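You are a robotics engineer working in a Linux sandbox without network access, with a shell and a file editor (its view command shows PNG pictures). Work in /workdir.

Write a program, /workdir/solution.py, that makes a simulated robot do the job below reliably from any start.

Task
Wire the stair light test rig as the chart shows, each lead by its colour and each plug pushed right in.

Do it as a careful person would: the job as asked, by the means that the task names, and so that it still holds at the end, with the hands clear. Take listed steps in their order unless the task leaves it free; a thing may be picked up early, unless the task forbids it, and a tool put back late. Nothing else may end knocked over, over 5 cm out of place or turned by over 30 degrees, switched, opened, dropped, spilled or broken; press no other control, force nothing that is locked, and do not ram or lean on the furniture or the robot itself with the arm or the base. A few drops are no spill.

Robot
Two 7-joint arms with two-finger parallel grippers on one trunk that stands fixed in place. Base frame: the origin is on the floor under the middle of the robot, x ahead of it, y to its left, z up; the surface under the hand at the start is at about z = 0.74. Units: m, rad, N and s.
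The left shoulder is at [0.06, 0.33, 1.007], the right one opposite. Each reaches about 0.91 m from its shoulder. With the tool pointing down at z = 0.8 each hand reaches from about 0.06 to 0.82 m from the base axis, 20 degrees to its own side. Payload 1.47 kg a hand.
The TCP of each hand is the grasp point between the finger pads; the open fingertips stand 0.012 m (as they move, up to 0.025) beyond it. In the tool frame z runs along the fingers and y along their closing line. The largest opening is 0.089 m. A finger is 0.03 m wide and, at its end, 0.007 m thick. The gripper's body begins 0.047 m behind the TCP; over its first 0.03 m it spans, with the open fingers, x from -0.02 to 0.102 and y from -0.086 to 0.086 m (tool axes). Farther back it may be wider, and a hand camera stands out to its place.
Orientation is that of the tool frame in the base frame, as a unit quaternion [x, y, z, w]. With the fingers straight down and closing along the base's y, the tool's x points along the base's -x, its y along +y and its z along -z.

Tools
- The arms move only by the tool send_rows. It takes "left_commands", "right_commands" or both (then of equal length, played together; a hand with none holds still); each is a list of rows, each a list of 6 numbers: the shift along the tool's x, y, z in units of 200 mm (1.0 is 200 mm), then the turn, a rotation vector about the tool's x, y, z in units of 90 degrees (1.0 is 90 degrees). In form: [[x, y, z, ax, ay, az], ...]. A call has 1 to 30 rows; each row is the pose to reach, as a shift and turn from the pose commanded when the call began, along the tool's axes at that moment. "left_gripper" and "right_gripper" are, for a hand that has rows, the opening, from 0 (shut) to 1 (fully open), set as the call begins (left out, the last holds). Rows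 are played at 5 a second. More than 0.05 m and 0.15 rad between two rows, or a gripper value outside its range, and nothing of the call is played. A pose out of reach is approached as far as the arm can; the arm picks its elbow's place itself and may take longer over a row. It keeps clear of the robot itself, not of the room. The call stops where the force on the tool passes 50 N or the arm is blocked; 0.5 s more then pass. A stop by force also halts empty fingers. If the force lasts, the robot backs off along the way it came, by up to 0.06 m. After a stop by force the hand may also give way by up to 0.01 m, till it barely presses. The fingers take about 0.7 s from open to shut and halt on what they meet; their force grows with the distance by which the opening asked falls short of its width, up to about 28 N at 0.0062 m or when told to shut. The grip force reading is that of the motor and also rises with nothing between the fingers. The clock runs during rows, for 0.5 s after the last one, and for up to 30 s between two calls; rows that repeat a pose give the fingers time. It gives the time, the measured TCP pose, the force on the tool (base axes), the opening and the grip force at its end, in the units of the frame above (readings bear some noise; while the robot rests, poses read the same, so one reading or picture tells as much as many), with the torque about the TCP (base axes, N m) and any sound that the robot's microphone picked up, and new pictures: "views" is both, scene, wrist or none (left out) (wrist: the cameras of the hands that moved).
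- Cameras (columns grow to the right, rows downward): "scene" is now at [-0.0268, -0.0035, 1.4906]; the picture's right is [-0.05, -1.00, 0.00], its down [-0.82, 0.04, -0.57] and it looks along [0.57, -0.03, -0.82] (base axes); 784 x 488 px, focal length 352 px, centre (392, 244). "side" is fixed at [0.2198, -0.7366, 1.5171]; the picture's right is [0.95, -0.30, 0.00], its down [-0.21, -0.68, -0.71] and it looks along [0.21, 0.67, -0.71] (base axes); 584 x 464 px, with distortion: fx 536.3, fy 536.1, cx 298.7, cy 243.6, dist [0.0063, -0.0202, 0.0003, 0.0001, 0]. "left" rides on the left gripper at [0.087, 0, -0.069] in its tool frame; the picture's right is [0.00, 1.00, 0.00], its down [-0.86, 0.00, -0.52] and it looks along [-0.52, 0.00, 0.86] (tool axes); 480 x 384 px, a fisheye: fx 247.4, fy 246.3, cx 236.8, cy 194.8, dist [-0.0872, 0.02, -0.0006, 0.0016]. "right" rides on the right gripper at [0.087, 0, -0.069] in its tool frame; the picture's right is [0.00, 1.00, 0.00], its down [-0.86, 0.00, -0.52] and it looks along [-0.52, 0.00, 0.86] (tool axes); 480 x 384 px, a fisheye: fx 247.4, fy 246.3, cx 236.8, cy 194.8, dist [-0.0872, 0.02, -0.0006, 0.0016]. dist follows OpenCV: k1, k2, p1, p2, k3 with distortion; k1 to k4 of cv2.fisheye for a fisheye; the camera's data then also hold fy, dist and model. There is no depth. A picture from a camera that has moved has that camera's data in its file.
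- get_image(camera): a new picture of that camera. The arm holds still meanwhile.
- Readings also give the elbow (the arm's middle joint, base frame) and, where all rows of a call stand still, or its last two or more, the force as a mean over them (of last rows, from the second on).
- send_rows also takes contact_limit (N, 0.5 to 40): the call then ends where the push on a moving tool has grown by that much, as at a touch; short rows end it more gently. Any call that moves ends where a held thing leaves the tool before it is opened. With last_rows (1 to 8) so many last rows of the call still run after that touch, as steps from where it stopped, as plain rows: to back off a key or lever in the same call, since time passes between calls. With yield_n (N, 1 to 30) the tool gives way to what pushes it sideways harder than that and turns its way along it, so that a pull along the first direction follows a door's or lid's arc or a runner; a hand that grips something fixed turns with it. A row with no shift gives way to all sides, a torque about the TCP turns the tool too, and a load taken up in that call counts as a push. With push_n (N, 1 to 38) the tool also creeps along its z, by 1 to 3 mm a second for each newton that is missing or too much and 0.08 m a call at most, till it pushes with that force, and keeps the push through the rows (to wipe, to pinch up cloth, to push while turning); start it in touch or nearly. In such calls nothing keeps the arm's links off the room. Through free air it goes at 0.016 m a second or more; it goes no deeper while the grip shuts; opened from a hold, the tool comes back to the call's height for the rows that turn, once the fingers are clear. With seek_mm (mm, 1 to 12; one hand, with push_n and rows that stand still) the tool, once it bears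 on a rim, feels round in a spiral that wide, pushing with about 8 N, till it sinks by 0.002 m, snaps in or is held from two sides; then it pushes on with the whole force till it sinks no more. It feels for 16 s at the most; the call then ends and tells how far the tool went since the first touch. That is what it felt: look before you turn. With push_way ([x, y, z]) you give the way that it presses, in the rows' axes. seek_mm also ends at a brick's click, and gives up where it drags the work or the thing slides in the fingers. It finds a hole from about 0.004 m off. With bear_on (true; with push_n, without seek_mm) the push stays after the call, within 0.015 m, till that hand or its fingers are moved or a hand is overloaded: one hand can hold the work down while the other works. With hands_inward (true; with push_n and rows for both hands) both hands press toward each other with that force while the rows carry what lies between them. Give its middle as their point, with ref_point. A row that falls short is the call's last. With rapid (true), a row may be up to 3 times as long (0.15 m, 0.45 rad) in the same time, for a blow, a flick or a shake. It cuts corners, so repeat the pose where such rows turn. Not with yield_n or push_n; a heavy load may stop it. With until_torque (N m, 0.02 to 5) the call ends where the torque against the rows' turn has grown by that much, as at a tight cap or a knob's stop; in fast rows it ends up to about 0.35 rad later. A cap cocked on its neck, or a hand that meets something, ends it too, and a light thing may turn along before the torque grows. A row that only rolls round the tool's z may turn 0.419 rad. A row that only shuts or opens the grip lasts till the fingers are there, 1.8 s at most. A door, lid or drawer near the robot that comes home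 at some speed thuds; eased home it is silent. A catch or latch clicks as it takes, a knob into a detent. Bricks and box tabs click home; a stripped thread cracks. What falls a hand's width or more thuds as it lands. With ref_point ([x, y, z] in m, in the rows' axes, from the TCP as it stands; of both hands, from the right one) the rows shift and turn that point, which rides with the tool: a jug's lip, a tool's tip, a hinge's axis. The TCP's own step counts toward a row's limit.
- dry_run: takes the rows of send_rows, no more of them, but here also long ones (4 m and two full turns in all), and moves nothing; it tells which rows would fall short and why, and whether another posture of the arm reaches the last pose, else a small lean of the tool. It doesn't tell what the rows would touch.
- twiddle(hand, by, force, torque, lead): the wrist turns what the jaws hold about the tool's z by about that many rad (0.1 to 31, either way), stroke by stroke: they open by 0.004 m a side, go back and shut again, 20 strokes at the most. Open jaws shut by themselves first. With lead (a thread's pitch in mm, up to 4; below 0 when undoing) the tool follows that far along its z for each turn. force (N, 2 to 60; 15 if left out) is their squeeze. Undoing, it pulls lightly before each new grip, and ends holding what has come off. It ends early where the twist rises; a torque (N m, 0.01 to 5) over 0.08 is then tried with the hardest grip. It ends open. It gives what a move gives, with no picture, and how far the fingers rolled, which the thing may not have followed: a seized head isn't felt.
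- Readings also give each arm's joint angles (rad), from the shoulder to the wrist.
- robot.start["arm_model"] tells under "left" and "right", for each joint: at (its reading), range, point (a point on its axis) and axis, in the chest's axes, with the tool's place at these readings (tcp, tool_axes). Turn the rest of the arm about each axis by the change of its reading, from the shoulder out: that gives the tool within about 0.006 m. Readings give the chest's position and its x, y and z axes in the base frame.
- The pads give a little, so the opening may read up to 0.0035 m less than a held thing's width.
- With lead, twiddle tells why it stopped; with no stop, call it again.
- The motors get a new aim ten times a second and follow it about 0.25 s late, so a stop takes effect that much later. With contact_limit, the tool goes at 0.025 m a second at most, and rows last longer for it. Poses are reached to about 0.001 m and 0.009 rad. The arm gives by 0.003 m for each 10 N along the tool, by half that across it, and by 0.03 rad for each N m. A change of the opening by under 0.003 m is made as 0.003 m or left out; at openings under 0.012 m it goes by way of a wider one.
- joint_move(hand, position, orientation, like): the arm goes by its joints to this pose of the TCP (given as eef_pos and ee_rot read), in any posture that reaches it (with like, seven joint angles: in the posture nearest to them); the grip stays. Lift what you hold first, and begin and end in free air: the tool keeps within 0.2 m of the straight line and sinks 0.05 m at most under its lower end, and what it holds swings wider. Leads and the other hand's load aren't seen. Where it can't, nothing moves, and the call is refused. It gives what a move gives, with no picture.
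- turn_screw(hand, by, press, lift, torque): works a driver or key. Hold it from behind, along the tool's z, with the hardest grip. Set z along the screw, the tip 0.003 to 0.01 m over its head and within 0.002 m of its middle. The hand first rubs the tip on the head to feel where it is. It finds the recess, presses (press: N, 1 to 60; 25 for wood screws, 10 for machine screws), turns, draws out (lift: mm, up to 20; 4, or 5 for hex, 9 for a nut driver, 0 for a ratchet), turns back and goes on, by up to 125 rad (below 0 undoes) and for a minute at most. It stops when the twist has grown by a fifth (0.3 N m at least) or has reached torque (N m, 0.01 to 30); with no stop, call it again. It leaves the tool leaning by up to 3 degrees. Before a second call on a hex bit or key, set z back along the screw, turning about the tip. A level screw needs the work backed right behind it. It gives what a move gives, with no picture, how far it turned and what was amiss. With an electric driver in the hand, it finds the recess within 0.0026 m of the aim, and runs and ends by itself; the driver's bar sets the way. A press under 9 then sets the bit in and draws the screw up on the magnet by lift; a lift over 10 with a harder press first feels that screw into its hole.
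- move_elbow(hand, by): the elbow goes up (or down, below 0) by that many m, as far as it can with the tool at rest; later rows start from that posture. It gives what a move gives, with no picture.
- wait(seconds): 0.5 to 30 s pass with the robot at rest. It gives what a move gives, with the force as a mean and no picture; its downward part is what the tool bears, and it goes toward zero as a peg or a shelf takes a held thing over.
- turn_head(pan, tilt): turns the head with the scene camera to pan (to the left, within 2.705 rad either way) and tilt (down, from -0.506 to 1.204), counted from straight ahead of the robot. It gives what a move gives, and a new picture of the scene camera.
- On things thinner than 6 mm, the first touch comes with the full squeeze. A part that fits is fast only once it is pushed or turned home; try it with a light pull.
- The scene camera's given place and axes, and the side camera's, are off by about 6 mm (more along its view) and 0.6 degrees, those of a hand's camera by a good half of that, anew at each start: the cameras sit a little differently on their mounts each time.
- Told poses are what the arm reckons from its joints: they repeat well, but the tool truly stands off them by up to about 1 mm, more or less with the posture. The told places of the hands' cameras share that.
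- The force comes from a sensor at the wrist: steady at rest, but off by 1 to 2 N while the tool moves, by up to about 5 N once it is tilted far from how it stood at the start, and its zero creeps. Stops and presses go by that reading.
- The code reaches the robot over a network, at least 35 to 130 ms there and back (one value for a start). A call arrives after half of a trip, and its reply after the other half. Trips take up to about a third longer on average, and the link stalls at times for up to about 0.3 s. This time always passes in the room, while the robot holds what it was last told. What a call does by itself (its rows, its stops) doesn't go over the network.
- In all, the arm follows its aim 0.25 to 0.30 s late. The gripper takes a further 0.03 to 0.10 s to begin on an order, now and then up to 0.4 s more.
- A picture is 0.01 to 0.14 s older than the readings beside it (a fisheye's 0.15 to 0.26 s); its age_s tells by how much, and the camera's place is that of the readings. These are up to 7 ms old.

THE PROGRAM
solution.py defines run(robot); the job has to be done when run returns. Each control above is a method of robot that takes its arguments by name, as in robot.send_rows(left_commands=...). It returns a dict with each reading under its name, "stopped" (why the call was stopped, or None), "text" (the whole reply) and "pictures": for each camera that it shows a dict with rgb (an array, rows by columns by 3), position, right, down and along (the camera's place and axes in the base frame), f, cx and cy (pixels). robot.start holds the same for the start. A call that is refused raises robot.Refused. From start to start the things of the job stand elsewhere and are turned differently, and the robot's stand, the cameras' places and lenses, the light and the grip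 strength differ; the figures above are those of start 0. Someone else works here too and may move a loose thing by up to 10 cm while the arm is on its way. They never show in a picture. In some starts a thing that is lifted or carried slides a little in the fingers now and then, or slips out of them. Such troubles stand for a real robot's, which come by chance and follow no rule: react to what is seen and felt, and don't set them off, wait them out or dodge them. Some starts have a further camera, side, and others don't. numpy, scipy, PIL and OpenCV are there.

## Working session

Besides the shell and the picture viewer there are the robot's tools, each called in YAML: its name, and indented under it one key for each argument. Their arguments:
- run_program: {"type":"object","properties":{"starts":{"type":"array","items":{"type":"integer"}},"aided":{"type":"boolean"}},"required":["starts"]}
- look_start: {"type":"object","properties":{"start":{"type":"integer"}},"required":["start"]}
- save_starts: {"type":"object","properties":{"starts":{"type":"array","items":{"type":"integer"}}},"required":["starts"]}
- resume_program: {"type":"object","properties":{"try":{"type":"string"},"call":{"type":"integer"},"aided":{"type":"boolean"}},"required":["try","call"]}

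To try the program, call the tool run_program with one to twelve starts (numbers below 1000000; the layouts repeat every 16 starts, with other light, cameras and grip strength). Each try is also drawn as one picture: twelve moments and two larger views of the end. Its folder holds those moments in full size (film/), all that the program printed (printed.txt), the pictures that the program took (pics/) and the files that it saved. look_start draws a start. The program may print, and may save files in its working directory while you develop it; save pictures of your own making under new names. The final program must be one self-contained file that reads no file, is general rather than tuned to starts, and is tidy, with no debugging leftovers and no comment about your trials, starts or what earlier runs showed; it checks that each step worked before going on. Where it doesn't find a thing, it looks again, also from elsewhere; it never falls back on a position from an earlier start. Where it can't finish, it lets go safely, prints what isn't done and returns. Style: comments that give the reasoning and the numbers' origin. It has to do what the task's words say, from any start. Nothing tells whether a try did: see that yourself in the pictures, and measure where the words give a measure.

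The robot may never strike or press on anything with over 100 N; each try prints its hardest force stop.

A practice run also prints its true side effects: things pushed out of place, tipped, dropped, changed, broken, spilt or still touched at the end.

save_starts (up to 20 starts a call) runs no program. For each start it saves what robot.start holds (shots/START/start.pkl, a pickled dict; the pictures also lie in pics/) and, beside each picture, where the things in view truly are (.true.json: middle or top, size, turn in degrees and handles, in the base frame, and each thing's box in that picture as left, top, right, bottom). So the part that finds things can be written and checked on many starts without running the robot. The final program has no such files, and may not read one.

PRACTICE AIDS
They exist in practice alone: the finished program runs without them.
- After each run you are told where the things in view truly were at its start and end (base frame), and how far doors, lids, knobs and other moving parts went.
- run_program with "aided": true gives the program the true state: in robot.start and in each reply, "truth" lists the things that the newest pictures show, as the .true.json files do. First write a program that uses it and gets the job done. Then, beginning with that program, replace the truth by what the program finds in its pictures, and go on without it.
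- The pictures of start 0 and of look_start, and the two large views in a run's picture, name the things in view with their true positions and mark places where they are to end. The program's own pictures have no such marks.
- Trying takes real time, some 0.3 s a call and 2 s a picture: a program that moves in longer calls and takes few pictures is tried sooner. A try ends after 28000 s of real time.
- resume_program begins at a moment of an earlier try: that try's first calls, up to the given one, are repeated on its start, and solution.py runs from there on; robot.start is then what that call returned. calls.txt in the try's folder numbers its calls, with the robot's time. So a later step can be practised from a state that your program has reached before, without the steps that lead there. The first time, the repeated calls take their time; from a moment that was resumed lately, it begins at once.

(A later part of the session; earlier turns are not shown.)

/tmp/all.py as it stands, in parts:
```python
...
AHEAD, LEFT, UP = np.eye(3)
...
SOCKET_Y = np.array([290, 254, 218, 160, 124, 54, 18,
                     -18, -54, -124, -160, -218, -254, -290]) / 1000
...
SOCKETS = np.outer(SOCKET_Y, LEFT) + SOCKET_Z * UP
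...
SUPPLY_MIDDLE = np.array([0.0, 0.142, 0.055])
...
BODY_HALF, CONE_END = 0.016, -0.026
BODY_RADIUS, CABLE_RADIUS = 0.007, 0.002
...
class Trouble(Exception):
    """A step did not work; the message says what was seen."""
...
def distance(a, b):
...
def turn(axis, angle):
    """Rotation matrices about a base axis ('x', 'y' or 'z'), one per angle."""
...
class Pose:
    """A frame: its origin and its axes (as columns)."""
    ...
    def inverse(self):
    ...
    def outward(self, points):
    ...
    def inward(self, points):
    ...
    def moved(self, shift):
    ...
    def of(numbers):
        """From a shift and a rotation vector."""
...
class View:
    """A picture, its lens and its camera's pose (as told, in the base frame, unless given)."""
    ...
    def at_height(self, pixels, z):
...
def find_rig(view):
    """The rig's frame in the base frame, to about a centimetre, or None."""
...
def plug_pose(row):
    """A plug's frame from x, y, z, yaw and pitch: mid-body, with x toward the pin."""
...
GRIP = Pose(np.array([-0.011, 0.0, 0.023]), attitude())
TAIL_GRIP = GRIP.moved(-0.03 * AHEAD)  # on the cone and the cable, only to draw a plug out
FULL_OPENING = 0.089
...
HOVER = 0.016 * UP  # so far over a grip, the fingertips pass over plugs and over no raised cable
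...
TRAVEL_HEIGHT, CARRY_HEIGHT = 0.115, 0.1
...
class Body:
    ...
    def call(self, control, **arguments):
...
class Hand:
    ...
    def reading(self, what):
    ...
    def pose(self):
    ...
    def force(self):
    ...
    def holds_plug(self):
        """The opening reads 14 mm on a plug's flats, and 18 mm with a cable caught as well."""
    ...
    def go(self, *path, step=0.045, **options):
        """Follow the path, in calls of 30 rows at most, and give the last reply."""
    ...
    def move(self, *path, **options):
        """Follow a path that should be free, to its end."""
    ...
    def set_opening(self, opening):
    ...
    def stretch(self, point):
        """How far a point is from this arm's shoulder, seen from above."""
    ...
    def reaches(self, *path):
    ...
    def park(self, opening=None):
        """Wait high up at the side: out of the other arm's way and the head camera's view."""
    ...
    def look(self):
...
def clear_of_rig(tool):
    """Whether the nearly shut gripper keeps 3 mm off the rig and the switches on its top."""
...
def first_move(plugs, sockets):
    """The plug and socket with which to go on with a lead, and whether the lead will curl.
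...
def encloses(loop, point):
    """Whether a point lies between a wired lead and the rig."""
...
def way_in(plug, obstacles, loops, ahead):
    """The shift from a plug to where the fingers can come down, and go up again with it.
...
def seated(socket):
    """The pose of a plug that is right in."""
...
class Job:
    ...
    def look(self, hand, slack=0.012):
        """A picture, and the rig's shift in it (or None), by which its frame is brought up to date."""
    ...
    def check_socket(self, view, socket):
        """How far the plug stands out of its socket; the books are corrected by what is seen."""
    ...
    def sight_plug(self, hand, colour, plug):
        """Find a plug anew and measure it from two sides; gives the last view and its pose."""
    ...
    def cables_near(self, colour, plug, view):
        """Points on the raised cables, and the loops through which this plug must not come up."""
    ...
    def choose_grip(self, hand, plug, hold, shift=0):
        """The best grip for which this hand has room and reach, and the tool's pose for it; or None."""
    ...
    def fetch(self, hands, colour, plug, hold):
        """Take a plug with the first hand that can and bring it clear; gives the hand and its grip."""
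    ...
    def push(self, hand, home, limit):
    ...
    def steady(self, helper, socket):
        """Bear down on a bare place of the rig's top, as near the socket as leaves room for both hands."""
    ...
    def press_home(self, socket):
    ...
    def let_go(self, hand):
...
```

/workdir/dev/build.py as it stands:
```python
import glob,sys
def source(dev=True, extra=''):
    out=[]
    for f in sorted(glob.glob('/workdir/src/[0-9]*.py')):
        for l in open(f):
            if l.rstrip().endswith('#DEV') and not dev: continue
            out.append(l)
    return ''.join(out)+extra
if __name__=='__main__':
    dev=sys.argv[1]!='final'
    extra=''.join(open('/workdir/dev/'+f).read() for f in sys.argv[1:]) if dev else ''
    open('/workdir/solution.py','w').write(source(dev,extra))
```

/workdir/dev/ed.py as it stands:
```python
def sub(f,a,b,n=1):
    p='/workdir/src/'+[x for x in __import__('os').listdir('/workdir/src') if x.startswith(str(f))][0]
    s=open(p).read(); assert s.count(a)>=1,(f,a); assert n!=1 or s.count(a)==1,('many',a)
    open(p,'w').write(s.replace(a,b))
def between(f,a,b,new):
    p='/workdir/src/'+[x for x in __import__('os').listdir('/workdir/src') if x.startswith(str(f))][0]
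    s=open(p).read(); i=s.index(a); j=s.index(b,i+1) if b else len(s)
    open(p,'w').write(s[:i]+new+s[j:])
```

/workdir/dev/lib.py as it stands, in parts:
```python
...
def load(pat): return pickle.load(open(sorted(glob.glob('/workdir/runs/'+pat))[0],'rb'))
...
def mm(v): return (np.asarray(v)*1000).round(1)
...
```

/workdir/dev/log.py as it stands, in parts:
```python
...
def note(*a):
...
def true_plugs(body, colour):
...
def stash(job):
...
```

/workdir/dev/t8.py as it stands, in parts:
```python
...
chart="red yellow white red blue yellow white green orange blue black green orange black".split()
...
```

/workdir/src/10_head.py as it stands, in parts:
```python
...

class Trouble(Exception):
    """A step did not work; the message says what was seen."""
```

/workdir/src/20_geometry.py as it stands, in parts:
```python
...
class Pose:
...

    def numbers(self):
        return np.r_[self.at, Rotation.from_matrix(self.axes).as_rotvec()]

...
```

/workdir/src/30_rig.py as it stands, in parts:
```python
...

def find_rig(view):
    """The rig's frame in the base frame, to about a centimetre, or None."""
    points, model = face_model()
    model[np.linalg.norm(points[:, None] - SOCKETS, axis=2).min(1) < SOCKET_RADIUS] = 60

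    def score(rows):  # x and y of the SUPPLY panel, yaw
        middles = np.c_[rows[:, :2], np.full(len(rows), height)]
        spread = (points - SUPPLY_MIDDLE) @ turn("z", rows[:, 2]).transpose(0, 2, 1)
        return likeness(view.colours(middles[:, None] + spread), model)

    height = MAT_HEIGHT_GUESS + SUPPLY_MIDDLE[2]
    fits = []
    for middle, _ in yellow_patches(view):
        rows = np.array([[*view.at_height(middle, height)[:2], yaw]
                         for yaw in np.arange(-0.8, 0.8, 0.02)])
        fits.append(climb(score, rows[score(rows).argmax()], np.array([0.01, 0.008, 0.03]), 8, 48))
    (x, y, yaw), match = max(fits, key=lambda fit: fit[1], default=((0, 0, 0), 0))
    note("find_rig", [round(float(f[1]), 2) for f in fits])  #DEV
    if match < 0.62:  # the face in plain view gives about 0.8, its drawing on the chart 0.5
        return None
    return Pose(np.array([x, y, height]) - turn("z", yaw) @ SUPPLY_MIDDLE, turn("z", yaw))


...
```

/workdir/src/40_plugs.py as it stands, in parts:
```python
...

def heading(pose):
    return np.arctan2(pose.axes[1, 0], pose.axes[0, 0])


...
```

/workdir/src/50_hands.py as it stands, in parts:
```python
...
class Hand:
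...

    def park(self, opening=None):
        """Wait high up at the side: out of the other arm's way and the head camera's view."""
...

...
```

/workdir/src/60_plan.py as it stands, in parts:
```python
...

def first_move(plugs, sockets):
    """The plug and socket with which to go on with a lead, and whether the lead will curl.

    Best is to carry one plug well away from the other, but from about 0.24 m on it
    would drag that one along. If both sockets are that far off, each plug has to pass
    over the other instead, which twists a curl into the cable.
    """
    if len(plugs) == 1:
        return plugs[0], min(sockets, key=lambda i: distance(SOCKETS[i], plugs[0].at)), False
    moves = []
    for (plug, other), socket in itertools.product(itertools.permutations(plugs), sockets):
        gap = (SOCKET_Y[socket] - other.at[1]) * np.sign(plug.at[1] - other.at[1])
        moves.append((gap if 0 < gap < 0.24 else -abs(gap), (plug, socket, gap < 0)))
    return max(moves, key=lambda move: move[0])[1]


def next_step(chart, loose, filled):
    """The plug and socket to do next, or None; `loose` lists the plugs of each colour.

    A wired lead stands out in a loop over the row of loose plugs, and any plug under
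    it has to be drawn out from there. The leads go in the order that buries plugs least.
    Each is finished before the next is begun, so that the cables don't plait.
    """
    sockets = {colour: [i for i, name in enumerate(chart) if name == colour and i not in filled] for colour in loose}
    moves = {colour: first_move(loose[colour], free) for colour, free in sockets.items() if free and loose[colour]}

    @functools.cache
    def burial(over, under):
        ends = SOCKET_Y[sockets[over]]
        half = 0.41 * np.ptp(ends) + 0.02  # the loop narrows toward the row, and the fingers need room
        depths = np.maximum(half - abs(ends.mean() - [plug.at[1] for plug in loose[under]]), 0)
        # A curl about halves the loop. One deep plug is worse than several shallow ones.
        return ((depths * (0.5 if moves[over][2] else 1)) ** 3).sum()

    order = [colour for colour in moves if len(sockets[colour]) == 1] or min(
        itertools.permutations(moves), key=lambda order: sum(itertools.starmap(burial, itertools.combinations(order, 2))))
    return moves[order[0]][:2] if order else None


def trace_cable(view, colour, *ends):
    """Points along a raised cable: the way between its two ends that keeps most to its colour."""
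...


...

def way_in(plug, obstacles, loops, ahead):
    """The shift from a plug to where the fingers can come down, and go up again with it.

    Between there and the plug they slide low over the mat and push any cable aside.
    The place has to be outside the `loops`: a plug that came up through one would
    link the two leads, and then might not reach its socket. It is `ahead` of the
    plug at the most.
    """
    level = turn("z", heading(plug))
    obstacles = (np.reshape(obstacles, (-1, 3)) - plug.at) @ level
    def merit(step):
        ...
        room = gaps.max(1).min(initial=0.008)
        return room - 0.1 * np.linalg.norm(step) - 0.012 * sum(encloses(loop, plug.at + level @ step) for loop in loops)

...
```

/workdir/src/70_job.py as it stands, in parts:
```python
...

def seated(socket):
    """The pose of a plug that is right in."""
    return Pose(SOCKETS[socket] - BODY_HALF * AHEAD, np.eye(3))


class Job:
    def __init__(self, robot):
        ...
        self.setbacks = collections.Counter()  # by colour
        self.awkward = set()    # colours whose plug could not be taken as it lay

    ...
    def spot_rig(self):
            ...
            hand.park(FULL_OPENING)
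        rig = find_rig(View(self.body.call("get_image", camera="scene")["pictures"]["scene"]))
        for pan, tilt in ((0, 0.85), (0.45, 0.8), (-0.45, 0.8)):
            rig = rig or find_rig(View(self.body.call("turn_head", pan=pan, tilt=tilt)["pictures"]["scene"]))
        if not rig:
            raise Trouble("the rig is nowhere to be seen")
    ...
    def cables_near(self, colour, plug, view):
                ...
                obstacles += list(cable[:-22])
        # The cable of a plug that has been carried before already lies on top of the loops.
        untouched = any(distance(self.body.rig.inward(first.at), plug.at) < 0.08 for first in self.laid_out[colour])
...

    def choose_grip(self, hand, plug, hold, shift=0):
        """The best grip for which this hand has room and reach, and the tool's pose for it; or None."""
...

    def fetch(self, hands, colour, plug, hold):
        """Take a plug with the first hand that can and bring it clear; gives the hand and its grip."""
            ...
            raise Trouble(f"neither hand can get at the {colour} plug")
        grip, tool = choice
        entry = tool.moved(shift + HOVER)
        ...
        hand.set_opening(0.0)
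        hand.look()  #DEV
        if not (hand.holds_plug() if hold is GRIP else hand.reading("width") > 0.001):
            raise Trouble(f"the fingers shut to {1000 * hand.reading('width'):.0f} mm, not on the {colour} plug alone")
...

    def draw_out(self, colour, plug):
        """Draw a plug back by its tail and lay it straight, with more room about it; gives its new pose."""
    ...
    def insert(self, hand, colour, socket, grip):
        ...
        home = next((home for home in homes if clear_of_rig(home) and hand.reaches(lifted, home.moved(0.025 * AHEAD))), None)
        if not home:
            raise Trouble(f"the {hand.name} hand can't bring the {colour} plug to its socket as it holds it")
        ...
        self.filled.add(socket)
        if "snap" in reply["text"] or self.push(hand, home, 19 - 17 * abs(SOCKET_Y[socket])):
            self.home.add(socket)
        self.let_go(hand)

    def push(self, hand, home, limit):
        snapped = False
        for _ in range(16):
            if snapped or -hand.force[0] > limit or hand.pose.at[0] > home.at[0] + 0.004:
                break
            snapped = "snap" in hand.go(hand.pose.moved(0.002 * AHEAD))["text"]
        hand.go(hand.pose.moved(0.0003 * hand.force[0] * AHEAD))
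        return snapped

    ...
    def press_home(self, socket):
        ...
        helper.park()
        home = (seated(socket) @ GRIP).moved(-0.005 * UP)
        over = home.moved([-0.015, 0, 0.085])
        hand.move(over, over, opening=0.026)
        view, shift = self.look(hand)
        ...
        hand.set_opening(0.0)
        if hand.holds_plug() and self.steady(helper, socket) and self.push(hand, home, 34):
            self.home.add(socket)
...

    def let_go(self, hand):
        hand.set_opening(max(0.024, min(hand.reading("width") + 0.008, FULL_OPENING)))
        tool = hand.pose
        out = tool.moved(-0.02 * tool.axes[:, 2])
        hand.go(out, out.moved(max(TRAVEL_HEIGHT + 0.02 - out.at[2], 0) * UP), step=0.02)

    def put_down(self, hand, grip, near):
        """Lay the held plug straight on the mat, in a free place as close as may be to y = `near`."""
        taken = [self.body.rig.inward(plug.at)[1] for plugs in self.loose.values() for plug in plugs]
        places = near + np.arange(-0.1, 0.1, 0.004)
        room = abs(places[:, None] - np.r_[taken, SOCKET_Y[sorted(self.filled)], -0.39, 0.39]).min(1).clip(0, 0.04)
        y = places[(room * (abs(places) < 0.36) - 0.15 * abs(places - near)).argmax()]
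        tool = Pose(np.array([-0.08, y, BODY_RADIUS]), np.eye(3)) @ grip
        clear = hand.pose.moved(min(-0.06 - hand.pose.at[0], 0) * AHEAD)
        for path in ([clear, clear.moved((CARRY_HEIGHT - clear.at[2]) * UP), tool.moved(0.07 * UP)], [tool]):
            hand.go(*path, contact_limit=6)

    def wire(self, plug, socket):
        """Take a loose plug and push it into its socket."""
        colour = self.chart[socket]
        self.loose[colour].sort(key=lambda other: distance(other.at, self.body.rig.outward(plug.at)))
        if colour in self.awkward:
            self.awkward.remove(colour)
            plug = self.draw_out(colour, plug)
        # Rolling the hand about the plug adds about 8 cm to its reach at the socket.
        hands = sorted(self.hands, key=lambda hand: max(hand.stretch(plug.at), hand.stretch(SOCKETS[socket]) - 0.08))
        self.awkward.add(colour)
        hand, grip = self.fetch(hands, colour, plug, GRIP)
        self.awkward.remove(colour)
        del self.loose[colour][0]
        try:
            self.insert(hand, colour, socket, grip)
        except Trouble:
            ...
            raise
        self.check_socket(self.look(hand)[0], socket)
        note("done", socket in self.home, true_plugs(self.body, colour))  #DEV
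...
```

```bash
cd /workdir; ls dev; grep -l stash dev/*.py; sed -n 1,12p runs/009_start57/calls.txt | cut -c1-150; grep -n "" runs/009_start57/calls.txt | awk '/24[3-7]\.[0-9]/' | cut -c1-140 | head; cd dev; python3 - <<'EOF'
from lib import *
for f in sorted(glob.glob('/workdir/runs/009_start57/k[34][0-9][0-9]_l_*.pkl')):
    p=pickle.load(open(f,'rb')); r=Pose.of(p['rig'])
    print(f[-26:],[mm(r.inward(np.array(t['centre']))) for t in p['truth'] if t['name']=='white plug'])
EOF
```

```text
L
base.py
build.py
cal004.pkl
cal004b.pkl
e2.py
e3.py
e4.py
e5.py
ed.py
fing.pkl
ins.py
lib.py
lint.py
log.py
m0.py
m1.py
m2.py
mont.py
t1.py
t10.py
t11.py
t12.py
t13.py
t2.py
t3.py
t4.py
t5.py
t6.py
t7.py
t8.py
t9.py
dev/log.py
1 3.0 s send_rows
2 6.9 s joint_move
3 9.8 s send_rows
4 14.4 s joint_move
5 14.5 s get_image
6 17.2 s send_rows
7 17.3 s get_image
8 18.9 s send_rows
9 18.9 s get_image
10 21.8 s send_rows
11 21.9 s get_image
12 23.5 s send_rows
155:155 243.3 s send_rows
156:156 244.7 s send_rows
157:157 244.7 s get_image
158:158 245.9 s send_rows
159:159 245.9 s get_image
160:160 247.1 s send_rows
rt57/k308_l_sight_plug.pkl [array([ -71.4, -182. ,    9. ]), array([-12.1,  18.2,  42. ])]
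rt57/k310_l_sight_plug.pkl [array([ -70.2, -182.1,    9. ]), array([-10.6,  18. ,  42. ])]
9_start57/k314_l_fetch.pkl [array([ -74.9, -190.1,    8. ]), array([-10.8,  17.8,  42. ])]
9_start57/k316_l_fetch.pkl [array([ -74.9, -190.1,    8. ]), array([-10.8,  17.8,  42. ])]
9_start57/k319_l_fetch.pkl [array([ -73.9, -189.1,    7. ]), array([-10.8,  17.8,  42. ])]
_start57/k322_l_insert.pkl [array([-41.6, 215.9,  40. ]), array([-10.8,  17.8,  42. ])]
09_start57/k335_l_wire.pkl [array([-17.6, 216.2,  41. ]), array([-11.5,  17.2,  42. ])]
rt57/k337_l_press_home.pkl [array([-17.8, 217.4,  41. ]), array([-11.4,  18.4,  42. ])]
09_start57/k364_l_work.pkl [array([-15. , 217.7,  41. ]), array([-10.8,  17.7,  42. ])]
tart57/k377_l_overview.pkl [array([-18.5, 218.5,  41. ]), array([-13. ,  18.6,  42. ])]
tart57/k379_l_overview.pkl [array([-16. , 217.3,  41. ]), array([-11.6,  17.3,  42. ])]
rt57/k381_l_press_home.pkl [array([-16.3, 217.9,  41. ]), array([-11.8,  17.9,  42. ])]
09_start57/k404_l_work.pkl [array([-15.2, 217.2,  41. ]), array([-11.8,  17.2,  42. ])]
tart57/k411_l_overview.pkl [array([-15.2, 217.2,  41. ]), array([-11.8,  17.2,  42. ])]
tart57/k413_l_overview.pkl [array([-15.1, 217.6,  41. ]), array([-11.4,  17.6,  42. ])]
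rt57/k421_l_press_home.pkl [array([-16.2, 217.7,  41. ]), array([-12.1,  17.7,  42. ])]
tart57/k465_l_overview.pkl [array([-12.6, 217.2,  42. ]), array([-12.6,  18.2,  42. ])]
tart57/k467_l_overview.pkl [array([-11.7, 216.4,  42. ]), array([-11.9,  17.4,  42. ])]
tart57/k485_l_overview.pkl [array([-12.9, 215.8,  42. ]), array([-12. ,  16.8,  42. ])]
tart57/k487_l_overview.pkl [array([-11.7, 217. ,  42. ]), array([-11.8,  17.9,  42. ])]
```

```bash
cd /workdir/dev; cat > e.py <<'EOF'
from ed import *
sub(70,'''        home = (seated(socket) @ GRIP).moved(-0.005 * UP)
        over = home.moved([-0.015, 0, 0.085])
''','''        home = (seated(socket) @ TAIL_GRIP).moved(-0.005 * UP)
        over = home.moved([0.012, 0, 0.085])
''')
sub(70,'''if hand.holds_plug() and self.steady(helper, socket) and self.push(hand, home, 34):''','''hand.look()  #DEV
        if hand.reading("width") > 0.001 and self.steady(helper, socket) and self.push(hand, home.moved(0.004 * AHEAD), 40):''')
sub(70,'''            self.home.add(socket)
        helper.park()''','''            self.home.add(socket)
        hand.look()  #DEV
        helper.park()''')
sub(70,'for _ in range(16):','for _ in range(20):')
EOF
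python3 e.py
cat > res.py <<'EOF'

import glob as _g
def restore(robot, run, k, filled, unsnapped=()):
    job = Job(robot)
    s = _pk.load(open(f'/workdir/runs/{run}/stash.pkl','rb'))
    job.labels = s['labels']
    for h, m in zip(job.hands, s['mounts']): h.mount = Pose.of(m)
    job.body.rig = Pose.of(_pk.load(open(_g.glob(f'/workdir/runs/{run}/k{k:03d}*')[0],'rb'))['rig'])
    job.head_error = Pose(np.zeros(3), np.eye(3))
    job.chart = "red yellow white red blue yellow white green orange blue black green orange black".split()
    idx = lambda y: int(abs(SOCKET_Y*1000-y).argmin())
    job.filled = {idx(y) for y in filled}; job.home = job.filled - {idx(y) for y in unsnapped}
    L=dict(yellow=(346,302),orange=(238,194),red=(130,86),blue=(22,-22),black=(-86,-130),white=(-194,-238),green=(-302,-346))
    job.laid_out = {c:[job.body.rig @ plug_pose([-.074,y/1000,.007,0,0]) for y in v] for c,v in L.items()}
    job.loose = {c:list(v)[:2-sum(job.chart[i]==c for i in job.filled)] for c,v in job.laid_out.items()}
    job.idx = idx
    return job
EOF
cat > x1.py <<'EOF'

def run(robot):
    job = restore(robot, '009_start57', 147, (-54,-254,290,160,254), (254,))
    job.press_home(job.idx(254))
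    job.check_socket(job.look(job.hands[0])[0], job.idx(254))
    note(true_plugs(job.body,'yellow'))
EOF
python3 build.py log.py res.py x1.py
```

```text
(no output)
```

resume_program:
  try: "009_start57"
  call: 157
  aided: true

```text
start 57: the program crashed; ended at 279 s after 29 calls; force stops 0; side effects: none; picture: runs/010_start57/film.png
truly, at the start (base frame, m): red lead middle [0.376, 0.128, 0.751]; red plug middle [0.494, 0.15, 0.755], turned 90.0 degrees; red plug middle [0.494, 0.106, 0.755], turned 90.0 degrees; yellow lead middle [0.376, 0.344, 0.751]; yellow plug middle [0.494, 0.366, 0.755], turned 90.0 degrees; yellow plug middle [0.494, 0.322, 0.755], turned 90.0 degrees; white lead middle [0.375, -0.196, 0.751]; white plug middle [0.494, -0.174, 0.755], turned 90.0 degrees; white plug middle [0.494, -0.218, 0.755], turned 90.0 degrees; blue lead middle [0.375, 0.02, 0.751]; blue plug middle [0.494, 0.042, 0.755], turned 90.0 degrees; blue plug middle [0.494, -0.002, 0.755], turned 90.0 degrees; green lead middle [0.375, -0.304, 0.751]; green plug middle [0.494, -0.282, 0.755], turned 90.0 degrees; green plug middle [0.494, -0.326, 0.755], turned 90.0 degrees; orange lead middle [0.376, 0.236, 0.751]
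truly, at the end (base frame, m): red lead middle [0.441, 0.242, 0.77]; red plug middle [0.554, 0.31, 0.79], turned 90.0 degrees; red plug middle [0.555, 0.18, 0.79], turned 90.0 degrees; yellow lead middle [0.413, 0.293, 0.76]; yellow plug middle [0.496, 0.37, 0.756], turned 101.0 degrees; yellow plug middle [0.55, 0.274, 0.789], turned 90.0 degrees; white lead middle [0.375, -0.196, 0.751]; white plug middle [0.494, -0.174, 0.756], turned 90.0 degrees; white plug middle [0.494, -0.218, 0.756], turned 90.0 degrees; blue lead middle [0.376, 0.02, 0.751]; blue plug middle [0.494, 0.042, 0.756], turned 90.0 degrees; blue plug middle [0.494, -0.002, 0.756], turned 90.0 degrees; green lead middle [0.376, -0.304, 0.751]; green plug middle [0.494, -0.282, 0.756], turned 90.0 degrees; green plug middle [0.494, -0.326, 0.756], turned 90.0 degrees; orange lead middle [0.472, -0.134, 0.779]
Traceback (most recent call last):
  File "solution.py", line 1339, in run
    job.press_home(job.idx(254))
    ~~~~~~~~~~~~~~^^^^^^^^^^^^^^
  File "solution.py", line 1198, in press_home
    raise Trouble(f"the {self.chart[socket]} plug did not snap home")
<run_path>.Trouble: the yellow plug did not snap home
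```

```bash
cd /workdir; dev/L 010_start57 1 60 150 | sed -E 's/ q=\[[^]]*\]//'; python3 - <<'EOF'
import pickle,glob
from PIL import Image
fs=sorted(glob.glob('/workdir/runs/010_start57/k*.pkl'))
M=Image.new('RGB',(1440,560))
for i,f in enumerate(fs):
    M.paste(Image.fromarray(pickle.load(open(f,'rb'))['rgb']).rotate(180).crop((180,80,300,220) if i else (180,150,300,290)).resize((480,560),Image.BICUBIC),(480*i,0))
M.save('/workdir/v/a.png')
EOF
```

```text
c1 t=245.7 press_home<_run_code L n=2 at=[-44.4 253.1 144.8] r=[-0.004 -0.003 0. ] F=[0.5 -0.2 0.0] w=26.7 
 # rig_shift 11 11 7 [ 0.1 -0.3 -0.8 0.4] 0.07
 # socket yellow 0.88 5.2
c3 t=247.1 press_home<_run_code L n=2 at=[-63.2 254.8 94.4] r=[0.006 0.001 0.001] F=[0.0 0.5 0.3] w=26.7 
c4 t=250.1 lower<press_home L n=12 at=[-61.9 253.6 61. ] r=[-0.002 0.003 -0. ] F=[0.2 -0.2 -0.2] w=26.7 {cl6} 
c5 t=251.4 set_opening<press_home L n=2 at=[-62.1 253.6 61. ] r=[-0.002 0.003 -0. ] F=[0.0 0.2 -0.3] w=6.9 
c7 t=255.0 steady<press_home R n=13 at=[32.9 -87. 144.4] r=[0.019 -0.088 0.346] F=[-0.6 -0.2 0.4] w=0.0 
c8 t=257.2 steady<press_home R n=10 at=[33.5 -87.3 132.8] r=[0.012 -0.084 0.355] F=[-0.5 -0.5 0.6] w=0.0 {cl4} stop
c9 t=259.4 press<steady R n=8 at=[32.1 -87.9 133. ] r=[0.021 -0.121 0.352] F=[5.7 -3.0 33.1] w=0.0 {'push_n': 32 'b
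c10 t=260.2 push<press_home L n=1 at=[-62.1 253.3 61. ] r=[-0.002 0.005 -0. ] F=[-3.4 0.5 0.6] w=6.9 
c11 t=261.0 push<press_home L n=1 at=[-62. 253.3 60. ] r=[0. 0.011 -0.002] F=[-7.3 0.4 1.2] w=6.9 
c12 t=261.8 push<press_home L n=1 at=[-61.8 253.2 59.5] r=[0. 0.016 -0.002] F=[-10.8 1.0 2.3] w=6.9 
c13 t=262.6 push<press_home L n=1 at=[-61.7 253.1 59.5] r=[0.004 0.017 -0.001] F=[-16.2 2.2 6.4] w=6.9 
c14 t=263.4 push<press_home L n=1 at=[-61.7 253.1 59.5] r=[0.004 0.019 -0.001] F=[-18.8 2.9 7.8] w=6.9 
c15 t=264.1 push<press_home L n=1 at=[-60.9 253. 59.6] r=[0.004 0.023 -0.003] F=[-22.0 2.4 9.2] w=6.9 
c16 t=264.9 push<press_home L n=1 at=[-58.8 253.2 59.2] r=[0.004 0.025 -0.001] F=[-22.1 1.5 6.3] w=6.9 
c17 t=265.7 push<press_home L n=1 at=[-57.3 253.2 59.2] r=[0.004 0.025 0.001] F=[-21.9 1.7 6.8] w=6.9 
c18 t=266.5 push<press_home L n=1 at=[-55.8 253.4 58.8] r=[0.006 0.027 0.001] F=[-23.2 2.2 7.2] w=6.9 
c19 t=267.3 push<press_home L n=1 at=[-55.5 253.3 58.8] r=[0.007 0.029 0.003] F=[-26.5 3.8 9.7] w=6.9 
c20 t=268.1 push<press_home L n=1 at=[-55.3 253.3 58.8] r=[0.008 0.034 0.001] F=[-31.3 3.5 12.1] w=6.9 
c21 t=268.9 push<press_home L n=1 at=[-55. 253.4 58.8] r=[0.008 0.038 0.001] F=[-36.2 4.5 14.5] w=6.9 
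c22 t=269.7 push<press_home L n=1 at=[-54.8 253.4 58.9] r=[0.008 0.04 0.001] F=[-40.8 5.6 17.1] w=6.9 
c23 t=270.5 push<press_home L n=1 at=[-55.1 253.5 58.6] r=[0.001 0.023 0.004] F=[-12.5 1.4 1.6] w=6.9 
c25 t=274.9 park<press_home R n=14 at=[-69.4 -550. 267.4] r=[-0.019 0.031 -0.398] F=[-0.5 -0.4 0.1] w=0.0 
c26 t=275.8 park<press_home R n=1 at=[-66.8 -550.4 282.5] r=[-0.004 -0.006 -0.408] F=[-0.4 -0.3 0.0] w=0.0 
c27 t=277.4 set_opening<let_go L n=2 at=[-54.9 253.6 58.5] r=[0.001 0.021 0.004] F=[0.3 0.0 -0.2] w=23.9 
c28 t=278.8 let_go<press_home L n=4 at=[-54.7 254.6 137.4] r=[0.001 0.003 0.006] F=[0.9 -0.2 0.3] w=23.9 
```

View /workdir/v/a.png

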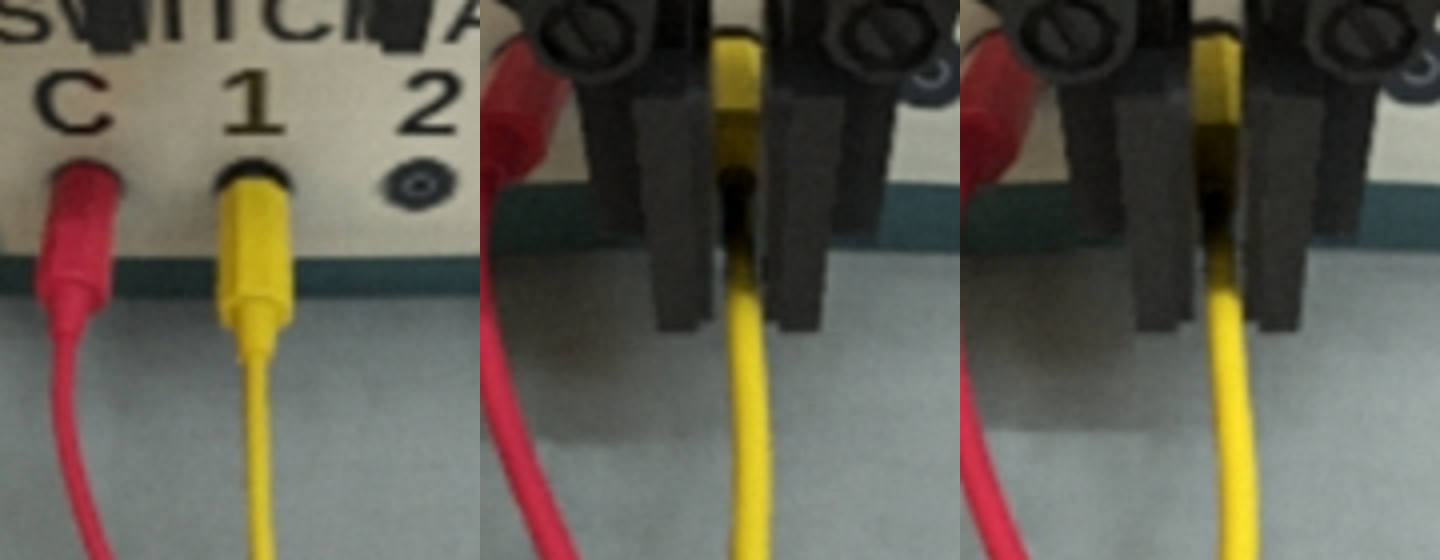

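```bash
cd /workdir/dev; cat > e.py <<'EOF'
from ed import *
sub(70,'''            snapped = "snap" in hand.go(hand.pose.moved(0.002 * AHEAD))["text"]
        hand.go(hand.pose.moved(0.0003 * hand.force[0] * AHEAD))
''','''            step = (0.002, 0, 0.0005) + 0.0003 * hand.force * (0, 1, 1)
            snapped = "snap" in hand.go(home.moved(hand.pose.at + step - home.at))["text"]
        hand.go(hand.pose.moved(0.0003 * hand.force))
''')
EOF
python3 e.py; python3 build.py log.py res.py x1.py
```

```text
(no output)
```

resume_program:
  try: "009_start57"
  call: 157
  aided: true

```text
start 57: the program ran to its end; ended at 275 s after 25 calls; force stops 0; side effects: none; picture: runs/011_start57/film.png
truly, at the start (base frame, m): red lead middle [0.376, 0.128, 0.751]; red plug middle [0.494, 0.15, 0.755], turned 90.0 degrees; red plug middle [0.494, 0.106, 0.755], turned 90.0 degrees; yellow lead middle [0.376, 0.344, 0.751]; yellow plug middle [0.494, 0.366, 0.755], turned 90.0 degrees; yellow plug middle [0.494, 0.322, 0.755], turned 90.0 degrees; white lead middle [0.375, -0.196, 0.751]; white plug middle [0.494, -0.174, 0.755], turned 90.0 degrees; white plug middle [0.494, -0.218, 0.755], turned 90.0 degrees; blue lead middle [0.375, 0.02, 0.751]; blue plug middle [0.494, 0.042, 0.755], turned 90.0 degrees; blue plug middle [0.494, -0.002, 0.755], turned 90.0 degrees; green lead middle [0.375, -0.304, 0.751]; green plug middle [0.494, -0.282, 0.755], turned 90.0 degrees; green plug middle [0.494, -0.326, 0.755], turned 90.0 degrees; orange lead middle [0.376, 0.236, 0.751]
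truly, at the end (base frame, m): red lead middle [0.441, 0.241, 0.77]; red plug middle [0.554, 0.31, 0.79], turned 90.0 degrees; red plug middle [0.554, 0.18, 0.79], turned 90.0 degrees; yellow lead middle [0.414, 0.293, 0.763]; yellow plug middle [0.495, 0.37, 0.756], turned 99.0 degrees; yellow plug middle [0.554, 0.274, 0.79], turned 90.0 degrees; white lead middle [0.375, -0.196, 0.751]; white plug middle [0.494, -0.174, 0.756], turned 90.0 degrees; white plug middle [0.494, -0.218, 0.756], turned 90.0 degrees; blue lead middle [0.375, 0.02, 0.751]; blue plug middle [0.494, 0.042, 0.756], turned 90.0 degrees; blue plug middle [0.494, -0.002, 0.756], turned 90.0 degrees; green lead middle [0.375, -0.304, 0.751]; green plug middle [0.494, -0.282, 0.756], turned 90.0 degrees; green plug middle [0.494, -0.326, 0.756], turned 90.0 degrees; orange lead middle [0.471, -0.134, 0.779]
```

```bash
cd /workdir; sed -E 's/ q=\[[^]]*\]//; s/ w=[0-9]+ / /' runs/011_start57/log.txt | grep "push\|#" | cut -c1-170
```

```text
  # rig_shift 11 11 7 [ 0.5 -0.3 -0.8  0.4] 0.06
  # socket yellow 0.87 5.2
  # dry right every row is in reach
c9 t=259.4 press<steady R n=8 at=[32.4 -88. 133.1] r=[0.019 -0.119 0.352] F=[5.9, -2.7, 33.1] T=[0.02, -0.06, 0.05] w=0.0 g=18.5 {'push_n': 32, 'bear_on': True}  
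c10 t=260.2 push<press_home L n=1 at=[-61.8 253.8 60. ] r=[-0.001 0.003 0.002] F=[-3.3, 1.1, 1.0] T=[0.03, 0.03, 0.07] w=6.9 g=27.8   
c11 t=261.0 push<press_home L n=1 at=[-61.8 253.8 59.8] r=[-0. 0.003 0. ] F=[-6.9, 0.4, 0.6] T=[0.03, 0.09, 0.05] w=6.9 g=28.0   
c12 t=261.8 push<press_home L n=1 at=[-61.7 253.7 59.8] r=[-0. 0.009 0. ] F=[-10.6, 0.9, 1.1] T=[0.03, 0.13, 0.07] w=6.9 g=27.3   
c13 t=262.6 push<press_home L n=1 at=[-61.7 253.7 59.7] r=[0. 0.007 -0.002] F=[-14.0, 0.4, 0.5] T=[0.03, 0.22, 0.05] w=7.1 g=27.8   
c14 t=263.4 push<press_home L n=1 at=[-61.4 253.5 59.4] r=[0. 0.003 -0.004] F=[-16.9, 0.4, 0.0] T=[0.03, 0.29, 0.06] w=7.1 g=28.1   
c15 t=264.4 push<press_home L n=1 at=[-60.4 253.5 59.6] r=[0.006 -0.001 0.001] F=[-16.9, 0.5, -0.2] T=[0.01, 0.36, 0.04] w=6.9 g=28.2   
c16 t=265.1 push<press_home L n=1 at=[-59.1 253.8 59.2] r=[-0.002 0.001 -0.004] F=[-19.2, 0.1, -0.4] T=[0.04, 0.38, 0.05] w=6.9 g=27.3   
c17 t=265.9 push<press_home L n=1 at=[-55.8 253.7 60.9] r=[-0.003 -0.001 0.004] F=[-16.3, 0.6, -0.5] T=[0.09, 0.36, 0.07] w=6.4 g=27.7   heard: snap
c18 t=266.7 push<press_home L n=1 at=[-55.9 254.2 61.1] r=[-0.004 -0.011 0.002] F=[-5.4, -1.6, -4.5] T=[0.04, 0.24, -0.02] w=6.4 g=27.5   
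  # rig_shift 11 11 6 [ 0.6  0.7 -1.2  1.2] 0.06
  # socket yellow 0.85 1.7
  # [array([-71.1, 349.5,   8. ]), array([-12.4, 253.3,  42. ])]
```

```bash
cd /workdir/dev; cat > e.py <<'EOF'
from ed import *
between(60,'def first_move','def trace_cable','''def first_move(plugs, sockets):
    """The plug and the socket with which to go on with a lead.

    The first plug is carried away from the other, never over it: if each passed over
    the other, the cable would twist into a curl that can snare a finger. It goes to the
    farther socket unless that is over 0.24 m off, from where it drags the other along.
    """
    if len(plugs) == 1:
        return plugs[0], min(sockets, key=lambda i: distance(SOCKETS[i], plugs[0].at))
    moves = []
    for (plug, other), socket in itertools.product(itertools.permutations(plugs), sockets):
        gap = (SOCKET_Y[socket] - other.at[1]) * np.sign(plug.at[1] - other.at[1])
        moves.append(((gap > 0, gap if gap < 0.24 else -gap), plug, socket))
    return max(moves, key=lambda move: move[0])[1:]


def next_step(chart, loose, filled):
    """The plug and socket to do next, or None; `loose` lists the plugs of each colour.

    A wired lead stands out in a loop over the row of loose plugs. The leads go in the
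    order in which these loops hinder least. Each is finished before the next is begun,
    so that the cables don't plait.
    """
    sockets = {colour: [i for i, name in enumerate(chart) if name == colour and i not in filled] for colour in loose}
    colours = [colour for colour in loose if sockets[colour] and loose[colour]]

    @functools.cache
    def hindrance(over, under):
        ends = SOCKET_Y[sockets[over]]
        depths = np.ptp(ends) / 2 - abs(ends.mean() - [plug.at[1] for plug in loose[under]])
        # Worst is one plug inside the loop and one outside; least, one right under its cable.
        return (0, 3, 1)[(depths > 0.01).sum()] + 0.2 * (abs(depths) < 0.025).sum()

    order = [colour for colour in colours if len(sockets[colour]) == 1] or min(
        itertools.permutations(colours), key=lambda order: sum(itertools.starmap(hindrance, itertools.combinations(order, 2))))
    return first_move(loose[order[0]], sockets[order[0]]) if order else None


''')
between(60,'def way_in','    level = turn','''def way_in(plug, obstacles, loops, ahead):
    """The shift from a plug to where the fingers can come down, and go up again with it.

    Between there and the plug they slide low over the mat and push any cable aside.
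    The place lies no farther than `ahead` of the plug. `loops` holds wired leads, each
    with whether the place should be inside it.
    """
''')
sub(60,'''        return room - 0.1 * np.linalg.norm(step) - 0.012 * sum(encloses(loop, plug.at + level @ step) for loop in loops)''','''        links = sum(encloses(loop, plug.at + level @ step) != inside for loop, inside in loops)
        return room - 0.1 * np.linalg.norm(step) - 0.012 * links''')
between(70,'        # The cable of a plug that has been carried','    def choose_grip','''        # Both plugs of a lead have to come up on the same side of a loop, or the two leads
        # are linked. One that lies far from its first place has been up already.
        firsts = self.body.rig.inward(np.reshape([first.at for first in self.laid_out[colour]], (-1, 3)))
        if (distance(firsts, plug.at) > 0.1).all():
            return obstacles, []
        return obstacles, [(loop, encloses(loop, firsts.mean(0))) for loop in loops]

''')
between(70,'    def fetch','        grip, tool = choice','''    def fetch(self, colour, plug, socket=None):
        """Take a plug and bring it clear; gives the hand and its grip, or None if neither can.

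        Given a socket, the hand has to reach that too. Without one it takes the plug's tail.
        """
        hold, goal, ahead = (TAIL_GRIP, plug.at, -0.04) if socket is None else (GRIP, SOCKETS[socket], 0.032)
        # Rolling the hand about the plug adds about 8 cm to its reach at the socket.
        for hand in sorted(self.hands, key=lambda hand: max(hand.stretch(plug.at), hand.stretch(goal) - 0.08)):
            self.other(hand).park()
            view, plug = self.sight_plug(hand, colour, plug)
            shift = way_in(plug, *self.cables_near(colour, plug, view), ahead)
            note("way in", mm(shift))  #DEV
            choice = self.choose_grip(hand, plug, hold, shift)
            if choice and (socket is None or hand.pose_at_socket(socket, choice[0])):
                break
        else:
            return None
''')
between(70,'    def draw_out','        if not home:','''    def lay_down(self, hand, grip, place):
        """Lay the held plug on the mat at this place, pointing at the rig."""
        tool = plug_pose([*place[:2], BODY_RADIUS, 0, 0]) @ grip
        if distance(hand.pose.at, tool.at) > 0.04:
            back = hand.pose.moved(min(-0.06 - hand.pose.at[0], 0) * AHEAD)
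            hand.go(back, back.at_height(CARRY_HEIGHT), tool.at_height(CARRY_HEIGHT), contact_limit=6)
        hand.go(tool.moved(HOVER), tool, contact_limit=6)
        self.let_go(hand)

    def draw_out(self, colour, plug):
        """Draw a plug back by its tail and lay it straight, with more room about it; gives its new pose."""
        hand, grip = self.fetch(colour, plug) or (None, None)
        if not hand:
            raise Trouble(f"neither hand can get at the {colour} plug")
        place = (hand.pose @ grip.inverse()).at
        self.lay_down(hand, grip, place)
        return Pose(place, np.eye(3))

    def insert(self, hand, colour, socket, grip):
        lifted = hand.pose.at_height(CARRY_HEIGHT)
        home = hand.pose_at_socket(socket, grip)
''')
sub(50,'''    def park(self''','''    def pose_at_socket(self, socket, grip):
        """The tool's pose with a plug held so and right in, or None if it is out of reach."""
        # Rolling about the plug lengthens the reach. 25 mm are left for the arm's give under the push.
        homes = (Pose(seated(socket).at, turn("x", -self.side * roll)) @ grip for roll in (0, 0.2, 0.35, 0.5))
        return next((home for home in homes if clear_of_rig(home)
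                     and self.reaches(self.pose.at_height(CARRY_HEIGHT), home.moved(0.025 * AHEAD))), None)

    def park(self''')
sub(20,'''    def numbers(self):''','''    def at_height(self, z):
        return self.moved((z - self.at[2]) * UP)

    def numbers(self):''')
between(70,'def seated(socket)','class Job','')
sub(40,'def heading(pose):','''def seated(socket):
    """The pose of a plug that is right in."""
    return Pose(SOCKETS[socket] - BODY_HALF * AHEAD, np.eye(3))


def heading(pose):''')
sub(70,'19 - 17 * abs(SOCKET_Y[socket])','13 - 17 * abs(SOCKET_Y[socket])')
sub(70,'hand.go(hand.pose.moved(0.0003 * hand.force))','hand.go(hand.pose.moved(hand.force[0] * np.array([0.00035, 0, 0.00012])))')
sub(70,'''        home = (seated(socket) @ TAIL_GRIP).moved(-0.005 * UP)
        over = home.moved([0.012, 0, 0.085])
''','''        hold = TAIL_GRIP if socket in self.tight else GRIP
        self.tight ^= {socket}
        home = (seated(socket) @ hold).moved(-0.005 * UP)
        over = (seated(socket) @ GRIP).moved([-0.015, 0, 0.08])
''')
sub(70,'''        self.awkward = set()''','''        self.tight = set()      # sockets whose plug is next to be pressed from behind
        self.awkward = set()''')
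sub(70,'self.push(hand, home.moved(0.004 * AHEAD), 40)','self.push(hand, home.moved(0.004 * (hold is TAIL_GRIP) * AHEAD), 36)')
between(70,'    def let_go','        self.check_socket(self.look(hand)[0], socket)','''    def let_go(self, hand):
        """Open the fingers a little and draw them up, feeling for any cable that has caught one."""
        hand.set_opening(max(0.024, min(hand.reading("width") + 0.008, FULL_OPENING)))
        out = hand.pose.moved(-0.02 * hand.pose.axes[:, 2])
        # From down among the cables, go high enough to draw such a one taut.
        high = out.at_height(0.2 if out.at[0] < -0.06 else TRAVEL_HEIGHT + 0.02)
        for twist in (0, 0.5, -0.5, 0.9, -0.9):
            twisted = Pose(out.at, turn("z", twist * (out.at[0] < -0.06)) @ out.axes)
            if not hand.go(twisted, high, contact_limit=3.5)["stopped"]:
                return
            hand.go(out, contact_limit=8)
        raise Snagged(f"the {hand.name} hand is caught in a cable")

    def wire(self, plug, socket):
        """Take a loose plug and push it into its socket."""
        colour = self.chart[socket]
        self.loose[colour].sort(key=lambda other: distance(other.at, self.body.rig.outward(plug.at)))
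        self.awkward ^= {colour}
        held = self.fetch(colour, plug, socket) if colour in self.awkward else None
        hand, grip = held or self.fetch(colour, self.draw_out(colour, plug), socket) or (None, None)
        if not hand:
            raise Trouble(f"neither hand reaches both the {colour} plug and its socket")
        self.awkward.discard(colour)
        del self.loose[colour][0]
        place = (hand.pose @ grip.inverse()).at
        try:
            self.insert(hand, colour, socket, grip)
        except Trouble:
            if hand.holds_plug() and socket not in self.filled:
                self.lay_down(hand, grip, place)
            raise
''')
sub(10,'''class Trouble(Exception):
    """A step did not work; the message says what was seen."""
''','''class Trouble(Exception):
    """A step did not work; the message says what was seen."""


class Snagged(Exception):
    """A hand can't leave without pulling the rig along."""
''')
sub(30,'''def find_rig(view):
    """The rig's frame in the base frame, to about a centimetre, or None."""''','''def find_rig(view, last=None):
    """The rig's frame in the base frame, to a centimetre or two, or None; `last` is where it stood."""''')
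sub(30,'''    (x, y, yaw), match = max(fits, key=lambda fit: fit[1], default=((0, 0, 0), 0))''','''    if last:  # nobody moves it by more than 10 cm
        fits = [fit for fit in fits if distance(fit[0][:2], last.outward(SUPPLY_MIDDLE)[:2]) < 0.15]
    (x, y, yaw), match = max(fits, key=lambda fit: fit[1], default=((0, 0, 0), 0))''')
sub(30,'''    if match < 0.62:  # the face in plain view gives about 0.8, its drawing on the chart 0.5
''','''    # The bare face gives about 0.8, the face behind all the leads 0.55, its drawing on the chart 0.5.
    if match < (0.42 if last else 0.62):
''')
between(70,'        rig = find_rig(View(self.body.call("get_image"','        if not rig:','''        last = self.body.rig if self.filled else None
        rig = find_rig(View(self.body.call("get_image", camera="scene")["pictures"]["scene"]), last)
        for pan, tilt in ((0.45, 0.8), (-0.45, 0.8), (0, 0.85)):
            rig = rig or find_rig(View(self.body.call("turn_head", pan=pan, tilt=tilt)["pictures"]["scene"]), last)
''')
EOF
python3 e.py; python3 t8.py | sed -E 's/([a-z]+)-?[0-9]+>/\1>/g' | sort | uniq -c; python3 t8.py | head -1; python3 build.py log.py; python3 lint.py
```

```text
     10 bla>-290 ora>-54 red>290 yel>254 blu>-124 whi>18 gre>-218 0.0
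      2 bla>-290 ora>-54 red>290 yel>254 blu>124 whi>18 gre>-218 0.0
bla-132>-290 ora194>-54 red129>290 yel302>254 blu-21>-124 whi-195>18 gre-305>-218 0.0
undefined set()
unused set()
longest 304 lines 1350
```

```bash
cd /workdir/dev; cat > e.py <<'EOF'
from ed import *
between(60,'    order = [colour for colour in colours if','    return first_move(loose','''    def cost(order):  # squared, since two loops over one lead are worse than one over each of two
        return sum(sum(hindrance(over, under) for over in order[:i]) ** 2 for i, under in enumerate(order))

    begun = [colour for colour in colours if len(sockets[colour]) == 1]
    order = begun or min(itertools.permutations(colours), key=cost)
''')
EOF
python3 e.py; python3 t8.py | sed -E 's/([a-z]+)-?[0-9]+>/\1>/g' | sort | uniq -c; python3 build.py log.py; python3 lint.py
```

```text
     10 ora>-54 red>290 yel>254 whi>18 bla>-290 blu>-124 gre>-218 0.0
      2 ora>-54 red>290 yel>254 whi>18 bla>-290 blu>124 gre>-218 0.0
undefined set()
unused set()
longest 304 lines 1353
```

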